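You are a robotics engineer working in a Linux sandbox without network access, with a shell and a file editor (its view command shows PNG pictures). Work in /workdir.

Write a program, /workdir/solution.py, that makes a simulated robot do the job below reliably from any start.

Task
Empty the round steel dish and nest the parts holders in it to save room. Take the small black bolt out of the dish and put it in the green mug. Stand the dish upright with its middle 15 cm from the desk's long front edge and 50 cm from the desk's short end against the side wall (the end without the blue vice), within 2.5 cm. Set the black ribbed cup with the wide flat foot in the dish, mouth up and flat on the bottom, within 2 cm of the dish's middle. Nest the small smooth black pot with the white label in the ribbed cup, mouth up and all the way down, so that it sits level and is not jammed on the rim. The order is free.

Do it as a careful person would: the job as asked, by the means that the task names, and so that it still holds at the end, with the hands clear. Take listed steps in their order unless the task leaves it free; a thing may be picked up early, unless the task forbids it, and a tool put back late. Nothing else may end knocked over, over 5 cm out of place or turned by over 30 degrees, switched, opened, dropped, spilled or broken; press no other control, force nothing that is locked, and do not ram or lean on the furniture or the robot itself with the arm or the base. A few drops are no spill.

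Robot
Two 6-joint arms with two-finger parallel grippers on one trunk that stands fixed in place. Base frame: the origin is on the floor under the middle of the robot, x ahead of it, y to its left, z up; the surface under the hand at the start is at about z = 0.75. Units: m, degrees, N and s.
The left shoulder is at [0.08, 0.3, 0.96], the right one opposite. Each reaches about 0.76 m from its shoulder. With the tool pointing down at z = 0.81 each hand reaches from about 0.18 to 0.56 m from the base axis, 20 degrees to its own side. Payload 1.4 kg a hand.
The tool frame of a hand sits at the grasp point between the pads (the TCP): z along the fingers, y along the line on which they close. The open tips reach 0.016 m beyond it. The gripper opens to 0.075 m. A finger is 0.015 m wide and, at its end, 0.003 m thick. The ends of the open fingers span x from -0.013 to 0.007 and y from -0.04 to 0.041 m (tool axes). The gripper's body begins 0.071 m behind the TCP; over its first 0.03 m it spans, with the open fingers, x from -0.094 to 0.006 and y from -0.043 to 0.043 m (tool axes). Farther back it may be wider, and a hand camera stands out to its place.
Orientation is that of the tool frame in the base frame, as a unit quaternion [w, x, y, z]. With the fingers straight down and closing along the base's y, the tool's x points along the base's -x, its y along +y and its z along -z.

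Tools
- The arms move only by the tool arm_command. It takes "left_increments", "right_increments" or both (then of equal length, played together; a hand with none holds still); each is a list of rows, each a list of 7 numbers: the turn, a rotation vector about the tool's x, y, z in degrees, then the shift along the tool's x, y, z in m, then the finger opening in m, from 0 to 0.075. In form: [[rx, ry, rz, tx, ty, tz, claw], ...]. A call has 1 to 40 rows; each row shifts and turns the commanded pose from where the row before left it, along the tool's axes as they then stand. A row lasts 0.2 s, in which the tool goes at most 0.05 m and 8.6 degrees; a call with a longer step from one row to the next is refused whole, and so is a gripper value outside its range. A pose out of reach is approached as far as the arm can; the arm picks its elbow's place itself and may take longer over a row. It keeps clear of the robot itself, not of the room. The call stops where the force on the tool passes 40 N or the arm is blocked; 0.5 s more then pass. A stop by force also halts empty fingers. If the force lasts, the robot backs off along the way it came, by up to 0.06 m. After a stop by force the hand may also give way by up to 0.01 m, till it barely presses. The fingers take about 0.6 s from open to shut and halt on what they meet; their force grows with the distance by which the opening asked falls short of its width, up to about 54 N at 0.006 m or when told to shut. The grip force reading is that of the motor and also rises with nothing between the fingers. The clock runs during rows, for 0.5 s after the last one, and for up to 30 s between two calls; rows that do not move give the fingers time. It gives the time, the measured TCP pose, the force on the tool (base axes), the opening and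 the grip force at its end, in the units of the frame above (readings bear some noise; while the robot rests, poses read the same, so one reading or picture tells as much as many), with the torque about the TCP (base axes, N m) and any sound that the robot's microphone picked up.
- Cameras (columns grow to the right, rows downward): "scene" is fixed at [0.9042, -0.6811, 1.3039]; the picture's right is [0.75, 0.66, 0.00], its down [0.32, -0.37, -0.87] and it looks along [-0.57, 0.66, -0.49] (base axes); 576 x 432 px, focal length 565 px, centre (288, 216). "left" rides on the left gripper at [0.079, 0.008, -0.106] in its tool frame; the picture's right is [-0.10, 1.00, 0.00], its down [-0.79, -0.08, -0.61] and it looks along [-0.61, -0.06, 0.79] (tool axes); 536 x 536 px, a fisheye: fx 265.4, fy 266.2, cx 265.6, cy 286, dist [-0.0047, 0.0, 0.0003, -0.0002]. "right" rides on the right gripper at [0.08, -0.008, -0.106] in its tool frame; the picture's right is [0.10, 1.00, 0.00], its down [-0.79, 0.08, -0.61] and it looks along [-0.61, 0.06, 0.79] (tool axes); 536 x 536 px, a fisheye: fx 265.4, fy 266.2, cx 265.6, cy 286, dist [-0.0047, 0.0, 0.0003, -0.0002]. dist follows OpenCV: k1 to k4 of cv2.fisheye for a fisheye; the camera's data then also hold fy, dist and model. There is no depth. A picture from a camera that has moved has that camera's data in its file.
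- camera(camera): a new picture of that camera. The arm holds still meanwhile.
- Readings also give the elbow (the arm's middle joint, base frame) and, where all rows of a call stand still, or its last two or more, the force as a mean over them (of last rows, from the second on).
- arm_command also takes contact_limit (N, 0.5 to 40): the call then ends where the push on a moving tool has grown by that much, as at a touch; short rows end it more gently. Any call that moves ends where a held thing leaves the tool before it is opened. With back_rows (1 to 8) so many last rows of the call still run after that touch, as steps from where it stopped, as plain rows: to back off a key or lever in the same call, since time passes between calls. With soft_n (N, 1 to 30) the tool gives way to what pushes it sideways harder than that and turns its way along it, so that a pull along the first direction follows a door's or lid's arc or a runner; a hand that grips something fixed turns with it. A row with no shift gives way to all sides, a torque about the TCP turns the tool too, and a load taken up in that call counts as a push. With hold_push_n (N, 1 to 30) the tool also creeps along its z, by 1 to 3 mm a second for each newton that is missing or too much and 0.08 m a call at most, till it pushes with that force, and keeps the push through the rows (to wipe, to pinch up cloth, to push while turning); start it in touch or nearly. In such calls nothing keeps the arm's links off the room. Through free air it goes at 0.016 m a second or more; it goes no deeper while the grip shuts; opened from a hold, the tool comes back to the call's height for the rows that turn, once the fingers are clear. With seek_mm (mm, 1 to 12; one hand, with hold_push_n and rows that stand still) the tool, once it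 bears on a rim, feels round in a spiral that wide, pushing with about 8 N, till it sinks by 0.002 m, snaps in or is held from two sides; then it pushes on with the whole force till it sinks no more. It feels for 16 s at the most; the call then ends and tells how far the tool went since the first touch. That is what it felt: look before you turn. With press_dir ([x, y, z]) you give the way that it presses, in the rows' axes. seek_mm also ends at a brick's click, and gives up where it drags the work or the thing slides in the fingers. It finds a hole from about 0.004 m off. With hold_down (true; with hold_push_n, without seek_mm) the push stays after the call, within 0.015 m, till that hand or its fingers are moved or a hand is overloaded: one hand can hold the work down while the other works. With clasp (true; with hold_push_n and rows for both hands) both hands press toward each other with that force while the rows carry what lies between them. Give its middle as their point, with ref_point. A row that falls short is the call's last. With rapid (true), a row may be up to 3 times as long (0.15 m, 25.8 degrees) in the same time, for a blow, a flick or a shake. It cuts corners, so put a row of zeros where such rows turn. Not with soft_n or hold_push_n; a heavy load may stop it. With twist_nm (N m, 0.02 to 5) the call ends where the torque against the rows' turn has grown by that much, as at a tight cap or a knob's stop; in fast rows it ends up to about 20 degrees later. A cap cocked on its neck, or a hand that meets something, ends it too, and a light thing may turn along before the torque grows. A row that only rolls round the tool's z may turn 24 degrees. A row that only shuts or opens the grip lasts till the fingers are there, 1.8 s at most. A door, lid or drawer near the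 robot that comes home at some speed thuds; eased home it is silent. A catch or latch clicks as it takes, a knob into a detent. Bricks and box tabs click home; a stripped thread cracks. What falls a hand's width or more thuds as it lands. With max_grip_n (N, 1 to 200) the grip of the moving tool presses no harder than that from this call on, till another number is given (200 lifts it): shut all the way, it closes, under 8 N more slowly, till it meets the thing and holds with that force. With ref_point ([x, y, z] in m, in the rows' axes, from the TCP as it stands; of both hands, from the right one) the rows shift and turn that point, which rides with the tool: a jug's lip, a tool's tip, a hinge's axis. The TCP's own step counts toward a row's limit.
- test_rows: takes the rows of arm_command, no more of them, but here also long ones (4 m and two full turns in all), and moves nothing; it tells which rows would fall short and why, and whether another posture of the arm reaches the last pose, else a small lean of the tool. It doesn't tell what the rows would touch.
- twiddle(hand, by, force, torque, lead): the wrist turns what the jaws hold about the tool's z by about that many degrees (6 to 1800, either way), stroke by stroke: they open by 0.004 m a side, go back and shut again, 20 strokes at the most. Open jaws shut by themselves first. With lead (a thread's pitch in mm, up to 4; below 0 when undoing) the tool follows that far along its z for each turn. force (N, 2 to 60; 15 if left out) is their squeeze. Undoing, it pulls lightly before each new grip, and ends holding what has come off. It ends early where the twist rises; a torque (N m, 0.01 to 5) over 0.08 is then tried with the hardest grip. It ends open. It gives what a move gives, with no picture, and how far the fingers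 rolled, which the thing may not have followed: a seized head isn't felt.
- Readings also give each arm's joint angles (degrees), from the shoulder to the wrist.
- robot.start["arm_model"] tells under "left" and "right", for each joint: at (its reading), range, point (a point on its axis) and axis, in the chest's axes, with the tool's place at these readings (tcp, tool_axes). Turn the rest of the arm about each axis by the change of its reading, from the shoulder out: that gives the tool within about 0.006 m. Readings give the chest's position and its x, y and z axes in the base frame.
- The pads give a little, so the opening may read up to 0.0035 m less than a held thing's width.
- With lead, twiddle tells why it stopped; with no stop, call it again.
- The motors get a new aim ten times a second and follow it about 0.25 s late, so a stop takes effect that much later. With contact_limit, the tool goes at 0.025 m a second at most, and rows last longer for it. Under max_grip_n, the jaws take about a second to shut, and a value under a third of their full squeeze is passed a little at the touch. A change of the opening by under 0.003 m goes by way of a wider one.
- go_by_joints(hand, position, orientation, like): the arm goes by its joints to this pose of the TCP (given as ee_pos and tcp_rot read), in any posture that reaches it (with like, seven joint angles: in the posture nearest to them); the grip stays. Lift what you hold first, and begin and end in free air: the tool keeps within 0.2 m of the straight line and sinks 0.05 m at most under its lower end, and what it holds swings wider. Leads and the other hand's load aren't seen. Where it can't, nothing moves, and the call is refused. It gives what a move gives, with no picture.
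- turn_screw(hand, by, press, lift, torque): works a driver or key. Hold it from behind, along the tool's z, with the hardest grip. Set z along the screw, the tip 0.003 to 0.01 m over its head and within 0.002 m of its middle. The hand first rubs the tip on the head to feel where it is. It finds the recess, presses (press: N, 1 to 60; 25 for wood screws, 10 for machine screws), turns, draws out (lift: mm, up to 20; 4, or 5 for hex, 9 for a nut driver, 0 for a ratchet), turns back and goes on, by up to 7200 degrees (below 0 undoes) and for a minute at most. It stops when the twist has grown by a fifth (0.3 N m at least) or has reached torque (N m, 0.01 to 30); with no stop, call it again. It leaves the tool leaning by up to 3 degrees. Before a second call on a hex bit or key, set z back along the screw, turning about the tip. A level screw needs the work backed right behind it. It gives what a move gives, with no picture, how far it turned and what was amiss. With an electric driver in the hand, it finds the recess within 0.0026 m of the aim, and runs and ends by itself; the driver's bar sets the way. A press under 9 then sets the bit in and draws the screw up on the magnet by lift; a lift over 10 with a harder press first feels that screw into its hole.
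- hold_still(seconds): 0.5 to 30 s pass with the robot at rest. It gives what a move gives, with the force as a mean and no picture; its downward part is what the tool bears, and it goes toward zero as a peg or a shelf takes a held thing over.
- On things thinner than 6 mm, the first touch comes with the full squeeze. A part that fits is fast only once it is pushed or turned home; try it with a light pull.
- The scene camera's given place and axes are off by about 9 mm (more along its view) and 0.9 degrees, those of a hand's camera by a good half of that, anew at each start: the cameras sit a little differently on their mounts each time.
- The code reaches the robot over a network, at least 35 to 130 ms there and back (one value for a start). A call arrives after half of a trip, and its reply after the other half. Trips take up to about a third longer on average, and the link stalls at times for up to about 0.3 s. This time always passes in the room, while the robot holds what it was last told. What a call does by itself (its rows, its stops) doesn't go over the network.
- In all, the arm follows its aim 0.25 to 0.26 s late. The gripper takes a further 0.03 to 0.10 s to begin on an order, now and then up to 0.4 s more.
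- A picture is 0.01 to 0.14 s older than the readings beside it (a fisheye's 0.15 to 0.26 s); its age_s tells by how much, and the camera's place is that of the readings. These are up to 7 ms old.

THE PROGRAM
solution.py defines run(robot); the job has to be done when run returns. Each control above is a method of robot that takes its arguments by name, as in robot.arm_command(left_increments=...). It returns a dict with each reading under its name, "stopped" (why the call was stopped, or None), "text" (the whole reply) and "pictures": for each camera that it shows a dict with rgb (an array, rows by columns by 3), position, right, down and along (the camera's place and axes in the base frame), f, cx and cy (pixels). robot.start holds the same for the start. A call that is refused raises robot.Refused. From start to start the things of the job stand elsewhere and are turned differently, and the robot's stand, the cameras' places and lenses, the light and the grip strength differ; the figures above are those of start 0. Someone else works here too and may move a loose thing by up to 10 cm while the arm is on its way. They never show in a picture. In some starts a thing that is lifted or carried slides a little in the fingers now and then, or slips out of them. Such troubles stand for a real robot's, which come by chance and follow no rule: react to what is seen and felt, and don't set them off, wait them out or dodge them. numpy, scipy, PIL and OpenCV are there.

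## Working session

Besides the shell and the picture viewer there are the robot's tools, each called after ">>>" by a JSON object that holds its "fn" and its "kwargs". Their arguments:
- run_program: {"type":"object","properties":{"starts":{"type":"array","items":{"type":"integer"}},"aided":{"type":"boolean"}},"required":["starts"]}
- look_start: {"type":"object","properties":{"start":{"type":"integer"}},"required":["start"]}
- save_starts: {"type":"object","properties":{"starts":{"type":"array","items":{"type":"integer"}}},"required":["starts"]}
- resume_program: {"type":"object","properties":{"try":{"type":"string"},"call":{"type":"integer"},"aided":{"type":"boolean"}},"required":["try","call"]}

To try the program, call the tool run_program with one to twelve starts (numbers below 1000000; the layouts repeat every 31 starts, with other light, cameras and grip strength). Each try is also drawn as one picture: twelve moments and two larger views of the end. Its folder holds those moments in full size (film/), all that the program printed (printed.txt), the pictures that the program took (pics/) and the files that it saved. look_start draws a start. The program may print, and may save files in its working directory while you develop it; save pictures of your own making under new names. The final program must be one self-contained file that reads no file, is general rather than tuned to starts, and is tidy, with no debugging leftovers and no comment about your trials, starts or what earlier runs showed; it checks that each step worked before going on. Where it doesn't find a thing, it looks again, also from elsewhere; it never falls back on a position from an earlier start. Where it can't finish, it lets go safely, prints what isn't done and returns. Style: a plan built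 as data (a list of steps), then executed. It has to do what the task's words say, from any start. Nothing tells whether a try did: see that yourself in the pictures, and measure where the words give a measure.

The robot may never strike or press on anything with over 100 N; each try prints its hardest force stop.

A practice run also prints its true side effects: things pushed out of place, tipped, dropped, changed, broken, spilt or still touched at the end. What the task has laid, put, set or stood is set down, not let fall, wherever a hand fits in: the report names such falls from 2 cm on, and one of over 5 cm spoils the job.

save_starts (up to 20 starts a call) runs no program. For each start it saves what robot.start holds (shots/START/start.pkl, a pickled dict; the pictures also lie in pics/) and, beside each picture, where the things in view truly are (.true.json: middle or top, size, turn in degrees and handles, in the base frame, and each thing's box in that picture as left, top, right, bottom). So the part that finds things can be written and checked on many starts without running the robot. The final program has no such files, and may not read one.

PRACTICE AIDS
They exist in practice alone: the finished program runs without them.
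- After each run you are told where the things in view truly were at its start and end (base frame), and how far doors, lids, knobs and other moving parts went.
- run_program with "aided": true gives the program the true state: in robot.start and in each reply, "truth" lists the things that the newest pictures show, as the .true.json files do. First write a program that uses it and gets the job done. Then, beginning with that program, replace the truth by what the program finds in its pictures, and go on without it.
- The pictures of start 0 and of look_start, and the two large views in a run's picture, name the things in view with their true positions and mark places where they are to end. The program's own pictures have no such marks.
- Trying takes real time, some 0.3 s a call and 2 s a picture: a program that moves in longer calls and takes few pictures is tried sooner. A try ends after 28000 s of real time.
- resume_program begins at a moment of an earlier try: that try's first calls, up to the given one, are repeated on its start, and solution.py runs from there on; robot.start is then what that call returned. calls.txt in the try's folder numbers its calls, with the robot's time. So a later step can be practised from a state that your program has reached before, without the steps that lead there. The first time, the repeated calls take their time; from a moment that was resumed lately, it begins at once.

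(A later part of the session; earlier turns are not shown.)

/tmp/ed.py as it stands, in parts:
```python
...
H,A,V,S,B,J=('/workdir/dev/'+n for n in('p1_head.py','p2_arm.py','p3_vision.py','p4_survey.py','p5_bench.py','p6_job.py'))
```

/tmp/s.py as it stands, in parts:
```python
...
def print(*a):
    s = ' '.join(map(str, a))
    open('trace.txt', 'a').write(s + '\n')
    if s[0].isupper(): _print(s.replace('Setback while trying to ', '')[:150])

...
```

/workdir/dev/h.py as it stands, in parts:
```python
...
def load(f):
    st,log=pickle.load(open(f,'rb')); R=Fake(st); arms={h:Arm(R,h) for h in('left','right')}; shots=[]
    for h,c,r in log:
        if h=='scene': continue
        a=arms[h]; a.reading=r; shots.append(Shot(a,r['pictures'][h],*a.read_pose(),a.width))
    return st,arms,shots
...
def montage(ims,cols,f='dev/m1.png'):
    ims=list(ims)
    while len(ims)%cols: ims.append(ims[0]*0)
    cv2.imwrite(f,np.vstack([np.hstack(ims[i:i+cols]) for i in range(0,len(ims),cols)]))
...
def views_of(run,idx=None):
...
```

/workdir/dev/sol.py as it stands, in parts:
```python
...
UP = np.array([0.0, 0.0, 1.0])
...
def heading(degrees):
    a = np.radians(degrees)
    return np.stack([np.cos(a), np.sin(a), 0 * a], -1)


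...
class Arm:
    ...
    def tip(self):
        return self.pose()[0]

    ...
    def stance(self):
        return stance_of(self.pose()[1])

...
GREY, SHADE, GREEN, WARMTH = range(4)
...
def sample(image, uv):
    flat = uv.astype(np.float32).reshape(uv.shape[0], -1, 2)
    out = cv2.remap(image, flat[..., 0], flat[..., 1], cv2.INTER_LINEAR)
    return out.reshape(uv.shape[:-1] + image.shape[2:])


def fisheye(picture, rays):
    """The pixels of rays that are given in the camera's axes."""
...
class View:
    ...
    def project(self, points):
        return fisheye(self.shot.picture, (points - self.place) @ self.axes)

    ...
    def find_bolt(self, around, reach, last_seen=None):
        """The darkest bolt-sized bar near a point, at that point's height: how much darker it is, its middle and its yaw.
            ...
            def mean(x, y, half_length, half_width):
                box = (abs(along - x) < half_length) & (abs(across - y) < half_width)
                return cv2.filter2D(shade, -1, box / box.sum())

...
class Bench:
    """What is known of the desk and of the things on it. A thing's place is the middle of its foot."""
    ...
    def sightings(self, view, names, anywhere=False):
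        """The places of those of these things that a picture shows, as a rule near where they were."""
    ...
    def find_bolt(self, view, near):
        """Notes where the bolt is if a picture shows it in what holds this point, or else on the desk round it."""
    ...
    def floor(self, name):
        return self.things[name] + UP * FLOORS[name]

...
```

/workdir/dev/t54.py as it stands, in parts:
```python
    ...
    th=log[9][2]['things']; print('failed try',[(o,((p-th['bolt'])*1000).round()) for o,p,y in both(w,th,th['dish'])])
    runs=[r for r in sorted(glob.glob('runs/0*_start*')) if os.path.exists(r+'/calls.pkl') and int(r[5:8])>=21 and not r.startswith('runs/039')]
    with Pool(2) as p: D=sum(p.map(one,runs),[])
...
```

```bash
cd /workdir; sed -n 692,1045p solution.py
```

```text
# What each thing may lie in, the innermost first.
HOLDERS = {"mug": (), "dish": (), "cup": ("dish",), "pot": ("cup", "dish"), "bolt": ("mug", "dish"),
           **dict.fromkeys(NESTS, ("dish",))}
BOLT_ROOM = {"mug": 0.027, "dish": 0.055}  # how far from a thing's middle the bolt can lie in it


class Bench:
    """What is known of the desk and of the things on it. A thing's place is the middle of its foot."""

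    def __init__(self):
        self.things = {}
        self.handle_votes = np.zeros(36)
        self.bolt_yaw = 0.0
        self.mishaps = []  # the arms, fingertip places and stances with which something went wrong
        self.inward, self.along = np.eye(3)[:2]
        self.front = self.end = np.inf
        self.ends = []  # where the pictures show the desk's end, and how much each counts
        self.surveyed_dish = None

    @property
    def spot(self):
        """Where the dish is to stand."""
        return (self.front + FROM_FRONT) * self.inward + (self.end - FROM_END) * self.along + UP * DESK

    def read_survey(self, shots):
        """Calibrates the hands on these pictures, then finds the things and the desk's edges in them."""
        turns = {}
        for arm in dict.fromkeys(shot.arm for shot in shots):
            own = [shot for shot in shots if shot.arm is arm]
            calibrate_mount(arm, own)
            turns[arm] = calibrate_wrist(arm, own)

        def views_for(room_turn):
            for arm, seen in turns.items():
                arm.wrist_error[2] = np.radians(wrap(4 * (seen - room_turn)) / 4)
            return [View(shot) for shot in shots]

        def place_of(name):
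            return consensus([(foot, trust(views[i], foot)) for i, foot in sightings[name]], f"the {name}")

        self.things = {}
        room_turn = bearing(heading(4 * np.array(list(turns.values()))).sum(0)) / 4
        views = views_for(room_turn)
        sightings = {name: [] for name in ROUND}
        for i, view in enumerate(views):
            for name, foot in self.sightings(view, ROUND, anywhere=True).items():
                sightings[name].append((i, foot))
        sightings = {name: [(i, foot) for i, foot in found if apart(foot, place_of(name)) < 0.05] if found else []
                     for name, found in sightings.items()}
        room_turn += common_turn([[(views[i], foot) for i, foot in found] for found in sightings.values() if found])
        rough, views = views, views_for(room_turn)
        sightings = {name: [(i, views[i].place + views[i].axes @ rough[i].axes.T @ (foot - rough[i].place))
                            for i, foot in found] for name, found in sightings.items()}
        self.things = {name: place_of(name) for name in ROUND}
        self.handle_votes = sum(views[i].handle_votes(foot) for i, foot in sightings["mug"])

        # All things lie ahead of the robot, and seen from the front the side wall is at the desk's left end.
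        feet = np.array(list(self.things.values()))
        self.inward = max(heading(room_turn + 90 * np.arange(4)), key=lambda way: (feet @ way).min())
        self.along = np.cross(UP, self.inward)
        self.front = front_edge(views, self.inward, self.along, feet)
        self.surveyed_dish = self.things["dish"]
        self.read_end(views, 2)

    def read_end(self, views, backers):
        """Notes where the desk ends if, with these pictures, so many that are taken from near enough agree on it."""
        for view, name in product(views, ROUND):
            view.hide_round(name, self.things[name])
        self.ends += wall_ends(views, self.inward, self.along, np.array(list(self.things.values())), self.front)
        if self.ends:
            end = consensus(self.ends, "the desk's end")
            if sum(abs(place - end) < 0.012 and weight > 0.7 ** -4 for place, weight in self.ends) >= backers:
                self.end = end

    def likely_end(self):
        """A point on the desk's front strip, well past the last thing."""
        last = max(foot @ self.along for foot in self.things.values())
        return (self.front + 0.13) * self.inward + (last + 0.25) * self.along

    def meet_halfway(self):
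        """The hand that takes the dish finds it a little off from where the survey put it.

        About half of that is the arm's own error, so the desk's edges are shifted by as much. Returns the shift.
        """
        shift = np.zeros(3)
        if self.surveyed_dish is not None and self.within(self.surveyed_dish, "dish", 0.022):
            shift = (self.things["dish"] - self.surveyed_dish) * [0.5, 0.5, 0]
        self.front, self.end, self.surveyed_dish = self.front + shift @ self.inward, self.end + shift @ self.along, None
        return shift

    def sightings(self, view, names, anywhere=False):
        """The places of those of these things that a picture shows, as a rule near where they were."""
        black = [name for name in names if name in ("cup", "pot")]
        black += NESTS if len(black) == 2 else []
        fits, taken, feet = [], [], {}
        for name in names:
            around, reach = (view.place + UP * (DESK - view.place[2]), 0.48) if anywhere else (self.things[name], 0.13)
            fits += view.find_round(name, around, reach, self.support, black if name in black else ())
        for fit in sorted(fits, key=merit, reverse=True):
            parts = {"cup": fit.foot, "pot": fit.foot + UP * SEATS[fit.name]} if fit.name in NESTS else {fit.name: fit.foot}
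            # It takes a clearer sight to believe a thing in a new place.
            known = all(self.within(fit.foot, name, 0.03) for name in parts)
            slope, share = (0.35, 0.45) if known else (0.5, 0.65 if fit.name in black else 0.55)
            above = view.place[2] - fit.foot[2] - SHAPES[fit.name].height
            if above < slope * apart(view.place, fit.foot) or fit.seen < share:
                continue
            if not parts.keys() & feet and not (fit.name in black and any(view.overlap(fit, other) for other in taken)):
                feet.update(parts)
                taken += [fit] if fit.name in black else []
        return feet

    def find_bolt(self, view, near):
        """Notes where the bolt is if a picture shows it in what holds this point, or else on the desk round it."""
        holder = self.holder_at("bolt", near)
        for name in ROUND:
            if name != holder:
                view.hide_round(name, self.things[name])
        around, reach, least = (self.floor(holder), BOLT_ROOM[holder], 17) if holder else (near, 0.1, 36)
        contrast, middle, yaw = view.find_bolt(around + UP * 0.0035, reach, self.things.get("bolt"))
        if contrast > least and middle @ self.inward > self.front:
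            self.things["bolt"], self.bolt_yaw = middle - UP * 0.0035, yaw
            return True
        return False

    def locate(self, views):
        """Notes anew where the things are that these overviews show."""
        seen = [(view, self.sightings(view, ROUND, anywhere=True)) for view in views]
        for name in ROUND:
            found = [(feet[name], trust(view, feet[name])) for view, feet in seen if name in feet]
            if found:
                self.note(name, consensus(found, name), 0.025)

    def note(self, name, foot, beyond=0.0):
        """Takes a thing's new place if it is that far from the old one. What lay in the thing has gone with it."""
        shift = foot - self.things[name]
        if apart(shift, 0) >= beyond:
            if apart(shift, 0) > 0.02:
                for other in self.contents(name):
                    self.things[other] = self.things[other] + shift
            self.things[name] = foot

    def within(self, point, name, radius):
        return name in self.things and apart(point, self.things[name]) < radius

    def holder_at(self, name, point):
        """The innermost thing that this one would lie in at that point, or None."""
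        return next((other for other in HOLDERS[name] if self.within(point, other, SHAPES[other].radius - 0.008)), None)

    def holder_of(self, name):
        return self.holder_at(name, self.things[name]) if name in self.things else None

    def contents(self, name):
        return [other for other, foot in self.things.items()
                if name in HOLDERS[other] and self.within(foot, name, SHAPES[name].radius - 0.008)]

    def floor(self, name):
        return self.things[name] + UP * FLOORS[name]

    def support(self, name, point):
        """The height of what a thing would stand on at this point."""
        holder = self.holder_at(name, point)
        return self.floor(holder)[2] if holder else DESK

    def gap(self, points, but=()):
        """How far points are from the robot's shelf and from the things on the desk."""
        gaps = [np.maximum(SHELF[0] - points, points - SHELF[1]).max(-1)]
        for name in set(self.things) & set(ROUND) - set(but):
            foot, shape = self.things[name], SHAPES[name]
            radius, height = apart(points, foot), points[..., 2] - foot[2]
            aside = radius - shape.radius
            if name == "dish":
                aside = np.maximum(aside, 0.052 + 0.45 * height - radius)
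            gaps.append(np.maximum(aside, height - shape.height))
            if name == "mug":
                handle = foot + 0.058 * heading(10 * gaussian_filter1d(self.handle_votes, 0.8, mode="wrap").argmax())
                gaps.append(np.maximum(apart(points, handle) - 0.022, height - 0.087))
        return np.min(gaps, 0)

    def clutter_gap(self, points):
        """How far points are from the back of the desk, where other low things lie about."""
        return np.maximum(self.front + 0.27 - points @ self.inward, points[..., 2] - DESK - 0.04)

    def free_places(self, name):
        """The places on the desk's front strip where a thing can stand well clear of the others and of the dish's spot."""
        radius = radius_of(name)
        depths, stretch = np.arange(radius + 0.02, 0.26 - radius, 0.03) - FROM_FRONT, np.arange(-0.45, 0.36, 0.03)
        places = (self.spot + depths[:, None, None] * self.inward + stretch[:, None] * self.along).reshape(-1, 3)
        free = self.gap(places + UP * 0.02, [name, *self.contents(name)]) > radius + 0.03
        if name != "dish":
            for dish in (self.spot, self.things["dish"]):
                free &= apart(places, dish) > radius + SHAPES["dish"].radius + 0.03
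        return places[free]

    def in_the_way(self):
        """The things that stand where the dish is to go."""
        return [name for name in ("cup", "pot") if self.within(self.spot, name, 0.107) and not self.holder_of(name)]

    def pose_cost(self, arm, tips, stances, opening, but, rise):
        """How awkward these poses are, from which the hand must also rise; infinite where they will not do."""
        axes = axes_of(stances.reshape(-1, 3))
        tips = np.broadcast_to(tips, stances.shape).reshape(-1, 3)
        strain = np.maximum(arm.strain(tips, axes), arm.strain(tips + UP * rise, axes))
        cost, easy = np.full(len(tips), np.inf), strain < 1
        points = tips[easy, None] + hand_points(opening) @ axes[easy].transpose(0, 2, 1)
        gap = np.minimum(self.gap(points, but), self.end - 0.015 - points @ self.along).min(1, initial=1)
        clutter = self.clutter_gap(points).min(1, initial=1)
        crowding = np.where(gap > 0.004, 4 * np.clip(1 - gap / 0.025, 0, 1) ** 2, np.inf)
        cost[easy] = 3 * strain[easy] ** 2 + crowding + (clutter < 0)
        for other, tip, stance in self.mishaps:
            likeness = np.exp(-((wrap(stances.reshape(-1, 3) - stance) / (25, 12, 25)) ** 2).sum(1))
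            cost += (other.side == arm.side) * (apart(tips, tip) < 0.06) * likeness
        return cost.reshape(stances.shape[:-1])

    def route(self, arm, tip, stance):
        """Waypoints round the arm's base to a pose, as low as the things on the way allow."""
        ends = np.array([arm.tip, tip]) - arm.base
        stances = np.array([arm.stance, stance])
        stances[:, 0] = bearing(ends) + wrap(stances[:, 0] - bearing(ends))
        count = int(max(apart(*ends) / 0.02, np.ptp(stances, axis=0).max() / 7)) + 2
        radii, angles, heights = np.linspace(*np.c_[apart(ends, 0), bearing(ends), ends[:, 2]], count).T
        tips = arm.base + radii[:, None] * heading(angles) + heights[:, None] * UP
        stances = np.linspace(*stances, count)
        body, but = hand_points(arm.opening), []
        if arm.load:
            body, but = np.vstack([body, arm.load_points()]), [arm.load.name, *arm.load.contents]
        body = body @ axes_of(stances).transpose(0, 2, 1)
        for _ in range(40):
            points = tips[:, None] + body
            gap = np.min([self.gap(points, but), self.clutter_gap(points) + 0.01, points[..., 2] - DESK], 0)
            tips[gap.min(1) < 0.016, 2] += 0.005
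        z = maximum_filter1d(tips[:, 2], 3)
        tips[:, 2] = np.minimum(np.maximum.accumulate(z), np.maximum.accumulate(z[::-1])[::-1])
        return list(zip(tips, stances))


Move = namedtuple("Move", "cost arm pick place target")
YAWS = np.arange(-180, 180, 10)
TILTS = {"bolt": (np.arange(0, 40, 5), np.arange(-20, 21, 5)), "dish": (np.arange(0, 45, 5), (-DISH_SLANT, DISH_SLANT)),
         "cup": (np.arange(0, 55, 5), (0,)), "pot": (np.arange(0, 45, 5), (0,))}  # the leans and cants to take a thing with
HOVER = 0.085


def stance_grid(yaws, leans, cants):
    """Stances as a table: a row for each yaw, a column for each tilt."""
    return box_corners(yaws, leans, cants).reshape(len(yaws), -1, 3)


def grip_offset(name, stance):
    """Where the fingertips hold a thing, from its foot."""
    yaw, lean, cant = np.moveaxis(np.asarray(stance), -1, 0)
    if name == "dish":
        return UP * 0.019 - 0.0635 * heading(yaw + 90 * np.sign(cant)) - 0.004 * heading(yaw)
    if name == "bolt":
        return -0.003 * heading(yaw)
    return UP * (0.012 if name == "cup" else 0.025) - (0.006 - 0.0001 * lean[..., None]) * heading(yaw)


def way_out(name, stance):
    """The way by which the open fingers leave a thing, for each unit of height: they follow the dish's slanting wall."""
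    return UP - (name == "dish") * 0.25 * heading(stance[0] + 90 * np.sign(stance[2]))


def dip_offset(stance):
    """Where the fingertips are, from the mug's foot, when the shut fingers fill its mouth."""
    return UP * SHAPES["mug"].height - axes_of(stance) @ [-0.018, 0, -0.039] * [1, 1, 0] - UP * 0.052


def grip_cost(bench, arm, name, foot, stances):
    but = [name, *bench.contents(name), *(other for other in ("cup", "pot") if bench.within(foot, other, 0.03))]
    return bench.pose_cost(arm, foot + grip_offset(name, stances), stances, SPREAD[name], but, HOVER)


def pick_cost(bench, arm, name, stances):
    yaw, lean, cant = np.moveaxis(stances, -1, 0)
    cost = grip_cost(bench, arm, name, bench.things[name], stances)
    if name != "bolt":
        return cost + ((lean - 15) / 25) ** 2
    askew = wrap(2 * (yaw - bench.bolt_yaw)) / 2
    return cost + np.where(abs(askew) < 35, (askew / 22) ** 2, np.inf) + (lean / 25) ** 2 + (cant / 14) ** 2


def best_dip(bench, arm):
    """The cost and the stance of a hand's easiest way into the mug."""
    mug, dips = bench.things["mug"], box_corners(YAWS, np.arange(10, 35, 5), np.arange(-10, 11, 5))
    cost = bench.pose_cost(arm, mug + dip_offset(dips), dips, 0.005, ["mug"], HOVER)
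    cost += ((dips[:, 1] - 20) / 10) ** 2 + (dips[:, 2] / 5) ** 2 + abs(wrap(dips[:, 0] - bearing(mug - arm.base))) / 150
    return cost.min(), dips[cost.argmin()]


def direct_move(bench, arms, name, target):
    """The easiest way for one hand to take a thing, unless it holds it, and to bring it to a place; or None."""
    moves = []
    for arm in [arm for arm in arms if arm.load] or arms:
        if arm.load:
            picks, pick = arm.load.stance[None, None], np.zeros((1, 1))
        else:
            picks = stance_grid(YAWS, *TILTS[name])
            pick = pick_cost(bench, arm, name, picks)
        if bench.holder_at(name, target) == "mug":
            cost, dip = best_dip(bench, arm)
            moves.append(Move(pick.min() + cost, arm, picks.reshape(-1, 3)[pick.argmin()], dip, target))
            continue
        places = picks[0] * [0, 1, 1] + YAWS[:, None, None] * [1, 0, 0]
        before = wrap(picks[:, :1, 0] - bearing(bench.things[name] - arm.base))
        after = wrap(YAWS - bearing(target - arm.base))
        rolling = abs(before - after) / 120 + (abs(before) + abs(after)) / 300
        total = pick[:, None] + grip_cost(bench, arm, name, target, places) + rolling[..., None]
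        i, j, tilt = np.unravel_index(total.argmin(), total.shape)
        moves.append(Move(total[i, j, tilt], arm, picks[i, tilt], places[j, tilt], target))
    move = min(moves, key=lambda move: move.cost)
    return move if np.isfinite(move.cost) else None


def move_aside(bench, arms, name, onward=None):
    """A short and easy move of a thing to a free place; if asked, to one from which an empty hand can take it onward."""
    empty = [copy(arm) for arm in arms]
    for arm in empty:
        arm.load = None
    later, moves = copy(bench), []
    ends = [bench.things[name]] + ([] if onward is None else [onward])
    for place in sorted(bench.free_places(name), key=lambda place: sum(apart(place, end) ** 2 for end in ends)):
        later.things = {**bench.things, name: place}
        if (first := direct_move(bench, arms, name, place)) and (onward is None or direct_move(later, empty, name, onward)):
            moves.append(first)
        if len(moves) == 4:
            break
    if not moves:
        raise Setback(f"no hand can move the {name} from where it is")
    return min(moves, key=lambda move: move.cost)


def best_view(bench, arms, point, heights, slants):
    """An arm, a fingertip place and a stance from which the camera sees a point; the first height and slant are best."""
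    stances, views = box_corners(YAWS, np.arange(-10, 31, 10), (0,)), []
    for arm, (i, height), (j, slant) in product(arms, enumerate(heights), enumerate(slants)):
        eyes = point + height * (UP - np.tan(np.radians(slant)) * heading(stances[:, 0]))
        tips = eyes - axes_of(stances) @ (arm.camera_place - TIP)
        cost = bench.pose_cost(arm, tips, stances, arm.opening, [], 0) + ((stances[:, 1] + 25 - slant) / 30) ** 2 + i / 2 + j
        cost += abs(wrap(stances[:, 0] - bearing(point - arm.base))) / 80 + 0.7 * (apart(arm.tip, point) > 0.15)
        views.append((cost.min(), arm, tips[cost.argmin()], stances[cost.argmin()]))
    cost, *view = min(views, key=lambda view: view[0])
    return view if np.isfinite(cost) else None


# Fingertip places and yaws from which the hands see the desk, and at which they wait out of each other's way.
LOOKOUTS = {"left": [(0.29, 0.14, 1.00, -35), (0.27, 0.25, 1.01, 10), (0.26, 0.22, 1.01, -10)],
            "right": [(0.29, -0.15, 1.00, 35), (0.27, -0.44, 1.00, -50), (0.31, -0.33, 1.00, -10), (0.26, -0.27, 1.01, 10)]}
RESTS = {"left": (0.28, 0.33, 0.99, -20), "right": (0.28, -0.35, 0.99, 20)}
# How the lookouts are shifted from one round of looking to the next.
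LOOKOUT_SHIFTS = [(0, 0, 0, 0), (0.035, -0.04, -0.02, 15), (0.02, -0.03, -0.035, -15)]
# The heights and the slants from which the camera looks into the mug, and at things in the open.
VIEWS = {"mug": ((0.235, 0.21), (0, 6, 12)), "open": ((0.2, 0.17), (20, 30, 40))}
```

View /workdir/runs/057_start160/film.png

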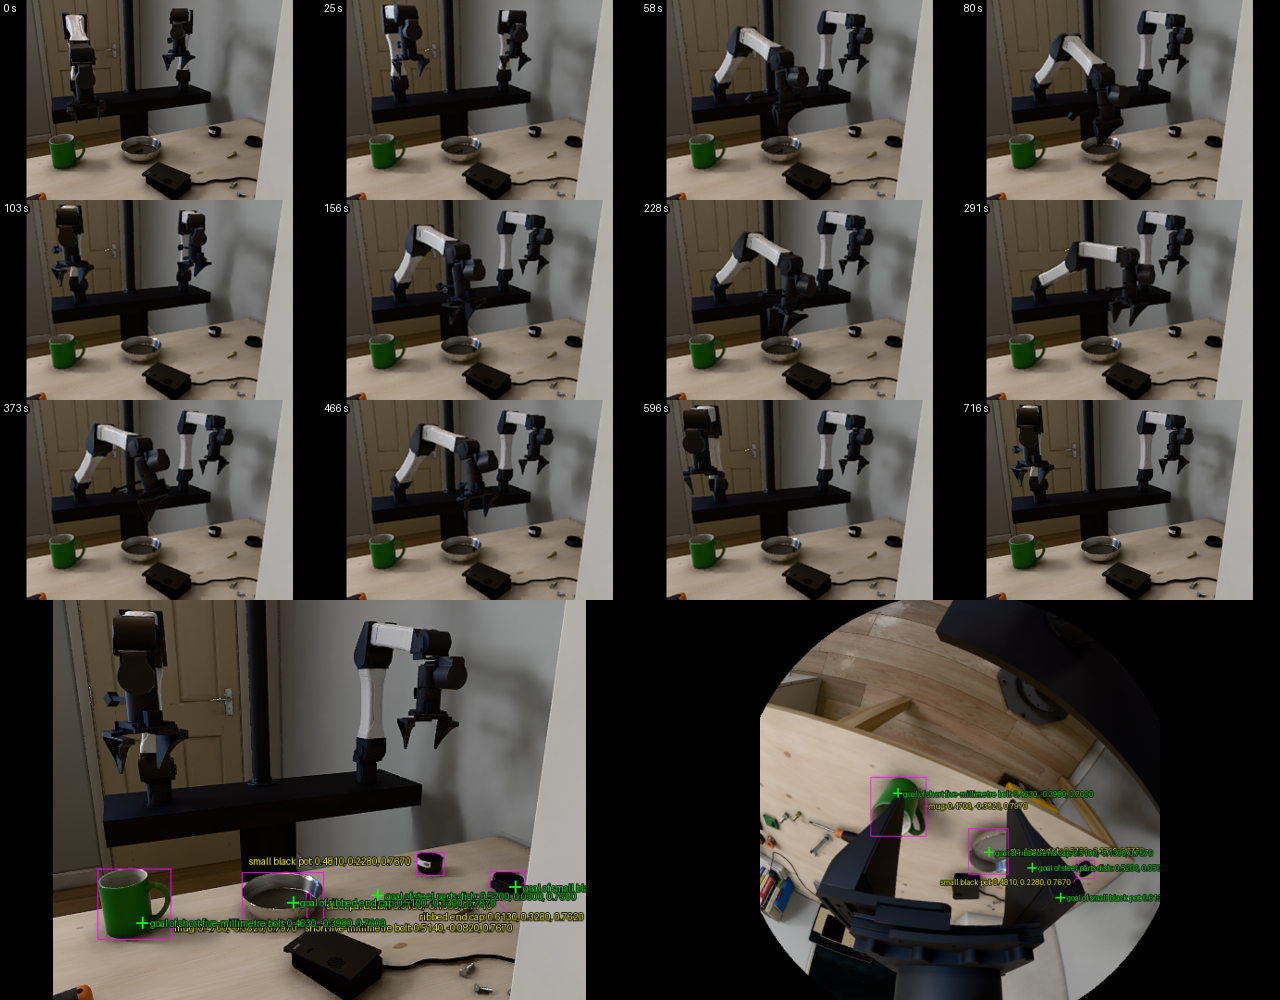

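View /tmp/mugs57.png

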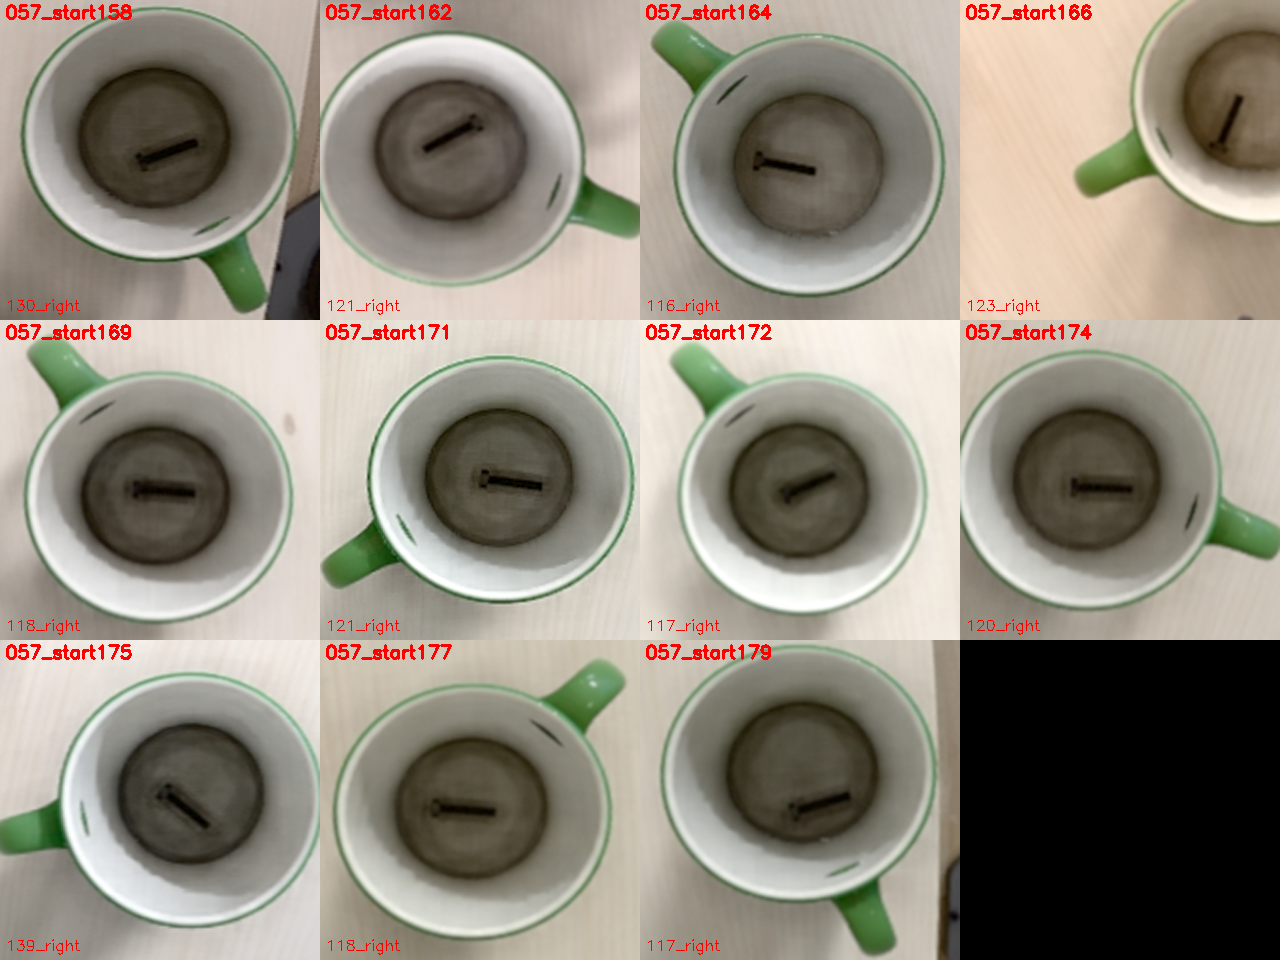

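```bash
cd /workdir; ls runs/057_start160/pics | grep png | tr '\n' ' '; sed -n 36,80p runs/057_start160/calls.txt | tr '\n' ';'; cat dev/pics.py; cat dev/mont.py
```

```text
000_left.png 000_right.png 000_scene.png 004_left.png 008_left.png 011_left.png 018_right.png 022_right.png 025_right.png 029_right.png 038_right.png 044_right.png 055_right.png 095_left.png 098_left.png 102_left.png 108_right.png 113_right.png 116_right.png 119_right.png 124_right.png 136_left.png 140_left.png 143_left.png 149_right.png 153_right.png 157_right.png 160_right.png 165_right.png 176_left.png 181_left.png 184_left.png 189_right.png 193_right.png 196_right.png 199_right.png 204_right.png 209_right.png 215_right.png 222_right.png 231_left.png 234_left.png 237_left.png 242_right.png 245_right.png 248_right.png 251_right.png 256_right.png 266_left.png 269_left.png 272_left.png 278_right.png 281_right.png 284_right.png 287_right.png 293_left.png 297_left.png 305_right.png 310_right.png 319_left.png 322_left.png 325_left.png 331_right.png 335_right.png 338_right.png 341_right.png 345_right.png 356_left.png 359_left.png 362_left.png 367_right.png 370_right.png 374_right.png 377_right.png 381_right.png 385_right.png 389_right.png 393_right.png 404_left.png 407_left.png 410_left.png 415_right.png 418_right.png 421_right.png 424_right.png 429_left.png 436_right.png 36 55.9 s hold_still;37 56.0 s camera;38 57.5 s arm_command;39 58.3 s arm_command;40 59.0 s arm_command;41 59.8 s arm_command;42 60.6 s arm_command;43 61.3 s arm_command;44 62.1 s arm_command;45 63.3 s hold_still;46 63.4 s camera;47 65.0 s arm_command;48 65.8 s arm_command;49 66.5 s arm_command;50 67.3 s arm_command;51 68.1 s arm_command;52 68.8 s arm_command;53 69.6 s arm_command;54 70.3 s arm_command;55 71.3 s arm_command;56 72.1 s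 arm_command;57 72.8 s arm_command;58 73.6 s arm_command;59 74.3 s arm_command;60 75.5 s arm_command;61 76.3 s arm_command;62 77.0 s arm_command;63 77.8 s arm_command;64 78.6 s arm_command;65 79.3 s arm_command;66 80.2 s arm_command;67 80.9 s arm_command;68 81.9 s arm_command;69 82.7 s arm_command;70 83.5 s arm_command;71 84.2 s arm_command;72 85.0 s arm_command;73 85.8 s arm_command;74 86.6 s arm_command;75 90.3 s arm_command;76 91.1 s arm_command;77 92.5 s arm_command;78 95.5 s arm_command;79 96.7 s hold_still;80 96.8 s camera;from h import *
st,log=pickle.load(open(sys.argv[1]+'/log.pkl','rb'))
print('; '.join(f"{i}{h[0]} {'/'.join(r['where'].split('/')[-4:-1])}{'+'+r['load'][0] if r['load'] else ''}" for i,(h,c,r) in enumerate(log) if 'look_round' not in r['where'] and (len(sys.argv)<3 or int(sys.argv[2])<=i<int(sys.argv[3]))))
import sys,pickle,numpy as np,cv2
cam=sys.argv[1]; ss=[int(a) for a in sys.argv[3:]]; cols=3
ims=[]
for s in ss:
    d=pickle.load(open(f'shots/{s}/start.pkl','rb')); im=d['pictures'][cam]['rgb'][:,:,::-1].copy()
    cv2.putText(im,str(s),(5,25),0,0.8,(0,255,255),2); ims.append(im)
while len(ims)%cols: ims.append(ims[0]*0)
cv2.imwrite(sys.argv[2],np.vstack([np.hstack(ims[i:i+cols]) for i in range(0,len(ims),cols)]))
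```

```bash
cd /workdir; python3 - <<'E'
import cv2,numpy as np,json,sys
sys.path.insert(0,'dev')
from sol import fisheye
ims=[]
for n in ['038','044','055','124','165','204','209','215','222','256','381','385']:
    f=f'runs/057_start160/pics/{n}_right'
    c=json.load(open(f+'.json')); im=cv2.imread(f+'.png')
    A=np.stack([c['right'],c['down'],c['along']],1)
    u=fisheye(c,(np.array([.51,-.115,.77])-c['position'])@A)
    t=cv2.resize(cv2.getRectSubPix(im,(280,280),tuple(map(float,u))),(400,400),interpolation=cv2.INTER_CUBIC)
    t=(255*(t/255)**0.7).astype('u1'); cv2.putText(t,n,(5,20),0,.7,(0,0,255),2); ims.append(t)
cv2.imwrite('/tmp/m.png',np.vstack([np.hstack(ims[i:i+4]) for i in (0,4,8)]))
E
```

```text
(no output)
```

View /tmp/m.png

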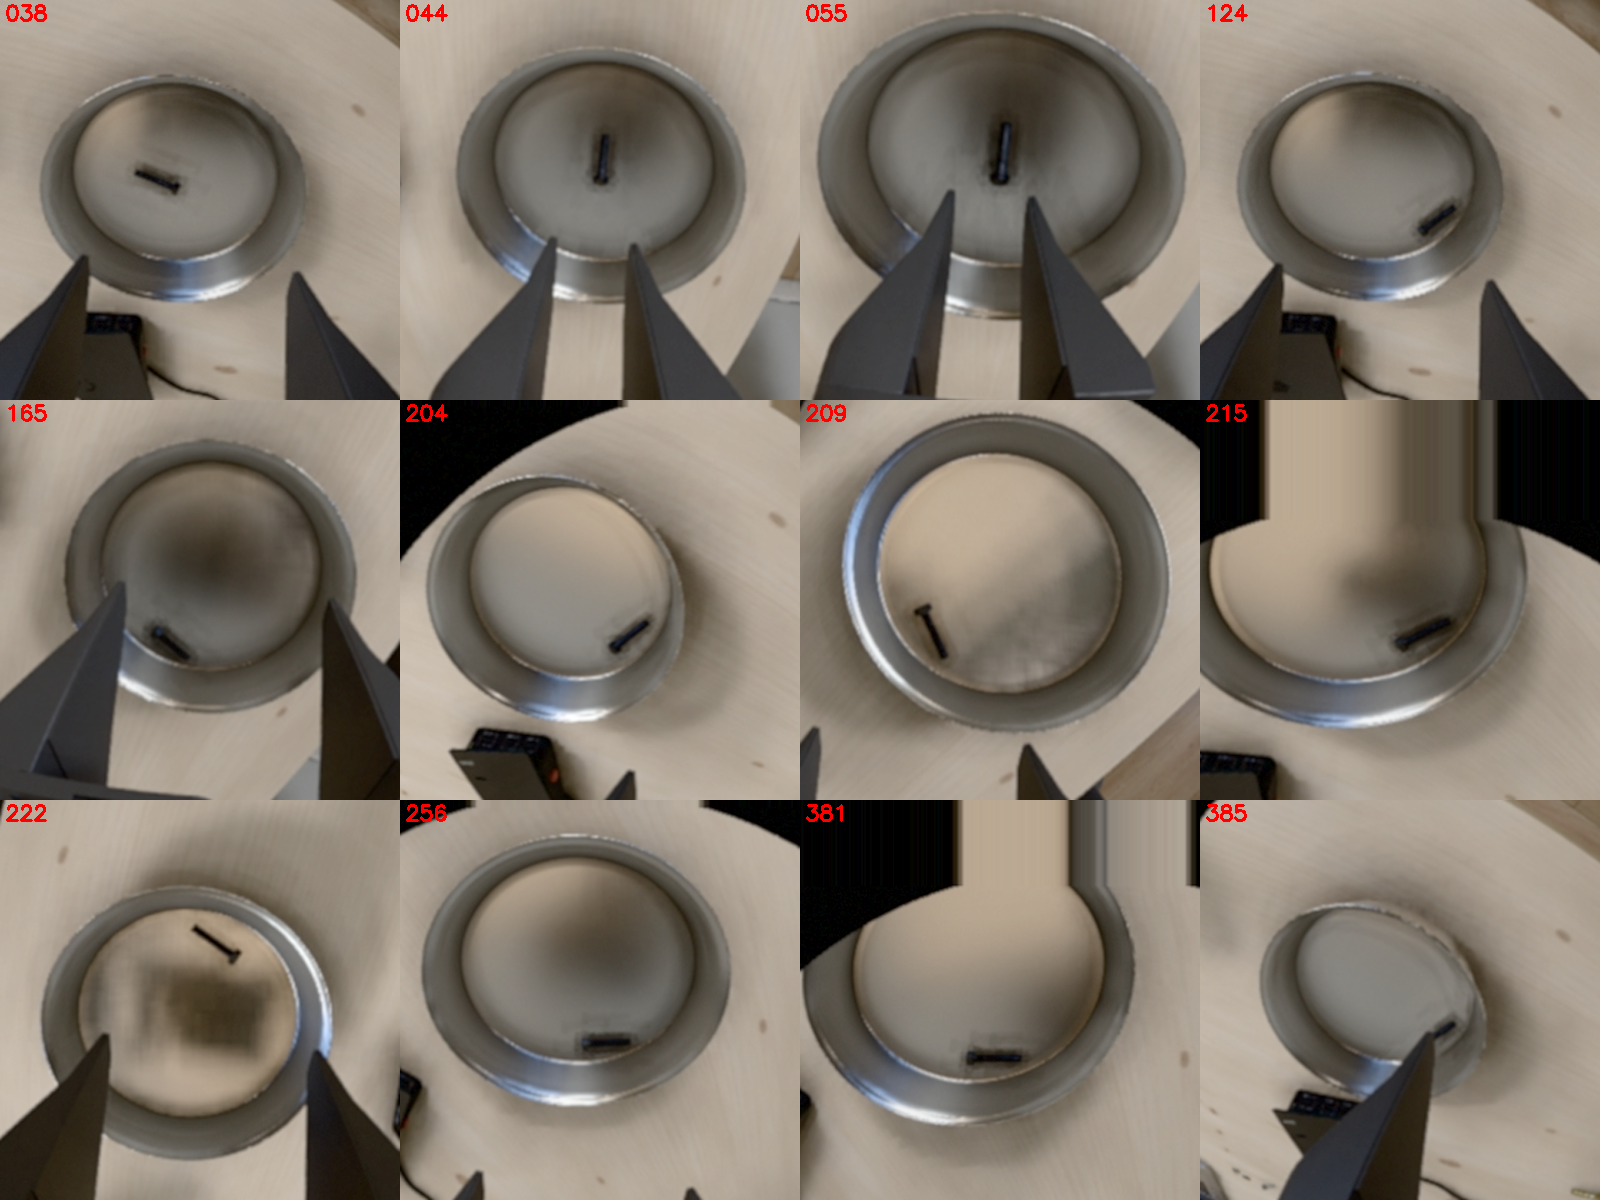

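```bash
cd /workdir; python3 - <<'E'
import pickle,glob,numpy as np,sys
sys.path.insert(0,'dev')
from sol import *
for d in sorted(glob.glob('runs/0[345]*_start*')):
    try: C=pickle.load(open(d+'/calls.pkl','rb'))
    except Exception as e: continue
    out=[];cur=[]
    for n,k,r in C:
        if r.get('load') and r['load'][0]=='bolt' and r['side']+'_width' in r:
            cur.append((r[r['side']+'_width'],r.get('stopped'),r['where']))
        elif cur and not (r.get('load') and r['load'][0]=='bolt'):
            w=[c[0]*1000 for c in cur]
            out.append('%.1f>%.1f%s'%(w[0],w[-1],'!' if any(c[1] for c in cur) or w[-1]<1 else '')); cur=[]
    if out: print(d[5:].replace('start',''),' '.join(out),end=' | ')
E
```

```text
030_27 3.3>3.3 | 030_29 3.8>3.8 | 030_32 3.5>3.4 | 030_44 6.7>3.3 | 030_58 3.2>3.2 | 030_65 3.4>3.4 | 031_27 4.0>4.0 | 031_29 7.1>7.0 | 031_32 7.2>7.1 | 031_35 3.5>3.4 | 031_60 7.6>7.1 | 031_65 6.6>6.6 | 032_10 7.8>7.7 | 032_35 3.8>3.8 | 032_4 3.5>3.5 | 032_41 6.7>6.7 | 032_66 3.4>3.4 | 037_27 3.6>3.6 | 037_29 3.5>3.5 | 037_4 7.5>7.5 | 037_41 7.5>7.4 | 037_44 3.3>3.3 | 037_48 6.8>6.8 | 037_65 7.1>7.1 | 037_66 3.5>3.5 | 042_82 6.8>6.8 | 042_85 3.7>3.3 | 043_82 6.7>6.7 | 043_85 3.6>3.5 | 045_99 3.8>3.4 | 049_106 4.4>3.6 | 050_106 7.7>7.7 | 
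```

```bash
cd /workdir; cat > solution.py <<'E'
import numpy as np
def run(robot):
    r = robot.start
    print(np.round(r['right_ee_pos'], 4), np.round(r['right_tcp_rot'],3), round(r['right_width'], 4), r['right_finger_force'], r['stopped'], [t for t in r.get('truth', []) if t['name'][:10] in ('short five', 'steel part')])
E
```

```text
(no output)
```

>>> {"fn": "resume_program", "kwargs": {"try": "057_start160", "call": 67, "aided": true}}

```text
start 160: the program ran to its end; ended at 81 s after 0 calls; force stops 0; side effects: none; picture: runs/058_start160/film.png
truly, at the start (base frame, m): short five-millimetre bolt middle [0.51, -0.141, 0.767], turned -90.0 degrees; mug middle [0.47, -0.382, 0.797], turned 67.0 degrees; steel parts dish middle [0.51, -0.13, 0.771], turned -90.0 degrees; desk front strip top [0.495, -0.6, 0.75], turned -90.0 degrees; ribbed end cap middle [0.613, 0.328, 0.762], turned -47.0 degrees; small black pot middle [0.481, 0.228, 0.767], turned -56.0 degrees; vented controller lid middle [0.709, -0.122, 0.784], turned -61.0 degrees; cross screwdriver middle [0.665, -0.55, 0.765], turned -82.0 degrees; black controller box middle [0.716, -0.119, 0.766], turned -69.0 degrees
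truly, at the end (base frame, m): short five-millimetre bolt middle [0.515, -0.139, 0.796], turned -87.0 degrees; mug middle [0.47, -0.382, 0.797], turned 67.0 degrees; steel parts dish middle [0.51, -0.13, 0.771], turned -90.0 degrees; desk front strip top [0.495, -0.6, 0.75], turned -90.0 degrees; ribbed end cap middle [0.613, 0.328, 0.762], turned -47.0 degrees; small black pot middle [0.481, 0.228, 0.767], turned -56.0 degrees; vented controller lid middle [0.709, -0.122, 0.784], turned -61.0 degrees; black controller box middle [0.716, -0.119, 0.766], turned -69.0 degrees; medium eight-millimetre bolt middle [0.658, 0.173, 0.755], turned -80.0 degrees; long six-millimetre bolt middle [0.795, 0.063, 0.754], turned 110.0 degrees; short six-millimetre bolt middle [0.839, 0.052, 0.754], turned 60.0 degrees; black controller box cord middle [0.817, 0.128, 0.764]; six-millimetre nut middle [0.86, 0.085, 0.752], turned -73.0 degrees; cross screwdriver middle [0.665, -0.55, 0.765], turned -82.0 degrees
[ 0.5163 -0.1346  0.8099] [-0.055  0.729 -0.683  0.007] 0.0063 54.9 None [{'name': 'short five-millimetre bolt', 'centre': [0.515, -0.139, 0.796], 'size': [0.028, 0.009, 0.008], 'yaw': -87.0, 'tilt': 5, 'foot_top_z': [0.79, 0.801]}, {'name': 'steel parts dish', 'centre': [0.51, -0.13, 0.771], 'size': [0.15, 0.146, 0.042], 'yaw': -90.0, 'tilt': 0, 'foot_top_z': [0.75, 0.792]}]
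```

```bash
cd /workdir; cp dev/sol.py solution.py; cat /tmp/ed.py; cat > dev/t56.py <<'E'
from h import *
import os
rows=[];prof=[]
for d in sorted(glob.glob('/workdir/runs/0[345]*_start*')):
    if not os.path.exists(d+'/log.pkl') or not os.path.exists(d+'/calls.pkl'): continue
    st,log=pickle.load(open(d+'/log.pkl','rb'))
    if not any('survey' in r['where'] for h,c,r in log): continue
    C=pickle.load(open(d+'/calls.pkl','rb'))
    first=next((j for j,(n,k,r) in enumerate(C) if r.get('load') and r['load'][0]=='bolt'),None)
    if first is None: continue
    idx=[i for i,(h,c,r) in enumerate(log) if c<first and ('find_bolt' in r['where'] or 'take' in r['where'])][-3:]
    try: V=views_of(d,idx)
    except Exception as e: print(d,e); continue
    out=[]
    for i,v in V.items():
        b=Bench(); b.things=dict(v.r['things']); b.front=-1
        old=b.things['dish'].copy()
        s=b.sightings(v,['dish'])
        if 'dish' in s: b.things['dish']=s['dish']
        c,m,y=v.find_bolt(b.floor('dish')+UP*.0035,.055,b.things.get('bolt'))
        al=np.arange(-.02,.0201,.001); ac=np.arange(-.008,.0081,.0005)
        G=m+al[:,None,None]*heading(y)+ac[None,:,None]*heading(y+90)
        P=sample(v.layers[...,SHADE],v.project(G))
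        sign=np.sign(heading(y)@(b.things['dish']-m))
        prof.append((os.path.basename(d),i,P if sign>0 else P[::-1,::-1]))
        out.append((b.things['dish']-old)*1000 if 'dish' in s else None)
    # floor touch height
    n,k,r=C[first-1]; a=v.arm; a.reading=r
    print(os.path.basename(d),a.side[0],a.stance,'w %.1f'%(1000*a.width),'dish close-old',out[-1],'tipz-floor new %.1f old %.1f'%(1000*(a.tip[2]-b.floor('dish')[2]),1000*(a.tip[2]-old[2]-.013)),'L %.1f side %.1f'%(1000*(m-a.tip)@heading(a.stance[0]),1000*(m-a.tip)@heading(a.stance[0]+90)))
pickle.dump(prof,open('/tmp/prof.pkl','wb'))
E
cd dev; python3 t56.py
```

```text
def sub(f,a,b,n=1):
    s=open(f).read(); assert s.count(a)==n,(f,a,s.count(a)); open(f,'w').write(s.replace(a,b))
def between(f,a,b,new):
    s=open(f).read(); i=s.index(a); j=s.index(b,i); open(f,'w').write(s[:i]+new+s[j:])
H,A,V,S,B,J=('/workdir/dev/'+n for n in('p1_head.py','p2_arm.py','p3_vision.py','p4_survey.py','p5_bench.py','p6_job.py'))
030_start27 r [ 79.2  26.5 -11.5] w 3.3 dish close-old [ 0.9  0.4 -0.1] tipz-floor new 4.7 old 4.6 L 0.4 side 4.3
030_start29 r [89.9 10.4 -5.6] w 3.8 dish close-old [-0.5 -2.4  1.4] tipz-floor new 3.4 old 4.7 L 0.7 side 1.6
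030_start32 r [90.2 15.3 -4.9] w 3.5 dish close-old [ 0.8 -2.3  0.2] tipz-floor new 2.2 old 2.3 L 1.3 side 0.3
030_start44 r [110.1  10.4  -5.9] w 7.0 dish close-old [ 1.   1.4 -1.4] tipz-floor new 4.7 old 3.3 L 4.5 side 1.4
030_start58 r [ 79.2  26.6 -11.8] w 3.2 dish close-old [ 0.9 -1.1 -2.1] tipz-floor new 4.4 old 2.3 L -0.7 side 4.2
030_start65 r [-69.9   9.8  20.2] w 3.4 dish close-old [ 3.2 -0.9 -0.9] tipz-floor new 5.7 old 4.8 L 2.9 side -0.2
031_start27 r [ 79.5  25.8 -11. ] w 4.0 dish close-old [ 2.1 -1.2 -1.4] tipz-floor new 3.3 old 1.9 L 3.1 side 2.5
031_start29 r [90.2 10.3 -5.4] w 7.1 dish close-old [-0.  -2.7  1.9] tipz-floor new 1.8 old 3.6 L 1.2 side 1.4
031_start32 r [90.5 15.9 -6. ] w 7.2 dish close-old [ 1.1 -2.7 -0.3] tipz-floor new 3.1 old 2.8 L 0.6 side 3.3
031_start35 r [50.3 -0.9  1. ] w 3.5 dish close-old [ 1.8 -0.1 -6.2] tipz-floor new 3.7 old -2.5 L 6.9 side -2.9
031_start60 r [90.   4.5 -4.8] w 7.6 dish close-old [ 0.5 -2.1  1.7] tipz-floor new 2.1 old 3.8 L 3.3 side 1.7
031_start65 r [100.5  10.1 -16. ] w 6.6 dish close-old [ 0.8 -5.9  1.8] tipz-floor new 2.5 old 4.3 L 0.9 side 1.7
032_start10 r [40.1 -0.2 -0.7] w 7.8 dish close-old [-0.3 -2.2 -1.2] tipz-floor new 3.8 old 2.6 L 4.5 side -1.1
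032_start35 r [50.3 -1.1  0.1] w 3.8 dish close-old [ 1.6 -0.6 -6.1] tipz-floor new 5.2 old -0.9 L 3.5 side 0.8
032_start4 r [40.7 -1.2  5.2] w 3.5 dish close-old [ 2.2 -0.2 -4.7] tipz-floor new 5.3 old 0.6 L 6.7 side -1.1
032_start41 r [49.7 -0.2 -0.3] w 6.7 dish close-old [-2.1 -3.6 -0.3] tipz-floor new 3.8 old 3.5 L 4.2 side -0.9
032_start66 r [50.9 -1.7  0. ] w 3.4 dish close-old [ 1.3 -2.5 -6.1] tipz-floor new 4.0 old -2.1 L 4.3 side -0.8
037_start27 r [ 79.4  25.5 -10.7] w 3.6 dish close-old [ 1.6 -0.6 -1.5] tipz-floor new 3.6 old 2.0 L 0.3 side 2.3
037_start29 r [89.8  9.8 -4.6] w 3.5 dish close-old [ 0.3 -1.7  0.7] tipz-floor new 2.4 old 3.2 L 2.8 side -1.6
037_start4 r [51.  -1.5 -0.1] w 7.6 dish close-old [ 2.7  0.5 -5.9] tipz-floor new 2.9 old -3.0 L 4.9 side 1.9
037_start41 r [38.9 -0.2 -0.2] w 7.5 dish close-old [-0.6 -1.8 -0.4] tipz-floor new 1.8 old 1.4 L 2.7 side -0.5
037_start44 r [109.8  10.8  -6.5] w 3.3 dish close-old [ 1.9  2.5 -0.4] tipz-floor new 3.4 old 2.9 L 0.5 side 6.5
037_start48 r [89.7 10.6 -4.9] w 6.8 dish close-old [-0. -0.  0.] tipz-floor new 3.1 old 3.1 L 2.0 side 0.8
037_start65 r [100.6  10.3 -17.6] w 7.1 dish close-old [-0.6 -5.   1.7] tipz-floor new 1.8 old 3.4 L 1.5 side 4.2
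037_start66 r [51.3 -1.2 -0.6] w 3.5 dish close-old [ 2.2 -1.2 -6.5] tipz-floor new 2.8 old -3.8 L 4.8 side 2.1
042_start82 r [110.4   4.5 -15.9] w 6.8 dish close-old [-1.5  1.8  2.9] tipz-floor new 0.8 old 3.7 L 1.5 side 2.3
042_start85 r [89.6  4.7 -4.7] w 3.7 dish close-old [ 2.8 -2.4 -1.5] tipz-floor new 2.5 old 1.1 L 5.1 side 0.1
043_start82 r [109.8   5.3 -16.4] w 6.7 dish close-old [-0.7 -1.4  1.1] tipz-floor new 3.4 old 4.4 L 1.4 side 4.7
043_start85 r [89.6  4.8 -4.8] w 3.6 dish close-old [ 2.3 -2.4 -0.7] tipz-floor new 2.1 old 1.4 L 4.5 side -0.9
045_start99 r [100.3  -0.2  -0.4] w 3.8 dish close-old [ 3.1 -0.4  2.1] tipz-floor new 2.0 old 4.1 L 4.1 side 2.6
049_start106 r [110.1   5.8  -5.5] w 4.5 dish close-old [ 2.1  1.7 -0.5] tipz-floor new 3.1 old 2.6 L 3.4 side -0.4
050_start106 r [100.5   0.2 -10.6] w 7.7 dish close-old [ 1.6 -4.3  0.1] tipz-floor new 2.8 old 2.9 L 3.7 side 0.3
```

```bash
cd /workdir/dev; python3 - <<'E'
from h import *
prof=pickle.load(open('/tmp/prof.pkl','rb'))
ims=[]
for d,i,P in prof:
    Q=(P-P.min())/(np.percentile(P,90)-P.min()); im=cv2.resize((Q.clip(0,1)*255).astype('u1'),(66,164),interpolation=cv2.INTER_CUBIC); ims.append(cv2.cvtColor(np.pad(im,2),cv2.COLOR_GRAY2BGR))
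montage(ims,18,'/tmp/m.png')
al=np.arange(-.02,.0201,.001); ac=np.arange(-.008,.0081,.0005)
for lo,hi,c0,c1 in ((.009,.015,.003,.005),(.009,.016,.0025,.0045),(.008,.016,0,.006),(.01,.015,.003,.0045),(.008,.018,.003,.005)):
    s=np.array([P[np.ix_((-al>=lo)&(-al<=hi),(abs(ac)>=c0)&(abs(ac)<=c1))].mean()-P[np.ix_((al>=lo)&(al<=hi),(abs(ac)>=c0)&(abs(ac)<=c1))].mean() for d,i,P in prof]).reshape(-1,3)
    print(lo,hi,c0,c1,'min',s.min(0),'mean',s.mean(0),'wrong',(s<0).sum(0))
E
```

```text
0.009 0.015 0.003 0.005 min [  3.  -13.1 -19.1] mean [15.1  8.2  2.8] wrong [ 0  6 13]
0.009 0.016 0.0025 0.0045 min [  0.6 -18.  -23.1] mean [14.4  8.4  0.6] wrong [ 0  7 15]
0.008 0.016 0 0.006 min [ -5.  -10.1 -16.9] mean [8.8 6.4 2.7] wrong [ 6  8 12]
0.01 0.015 0.003 0.0045 min [  2.5 -18.8 -24.7] mean [16.1  9.7  2.2] wrong [ 0  5 15]
0.008 0.018 0.003 0.005 min [ -0.9 -16.1 -23.5] mean [12.4  4.1 -0.9] wrong [ 1  9 21]
```

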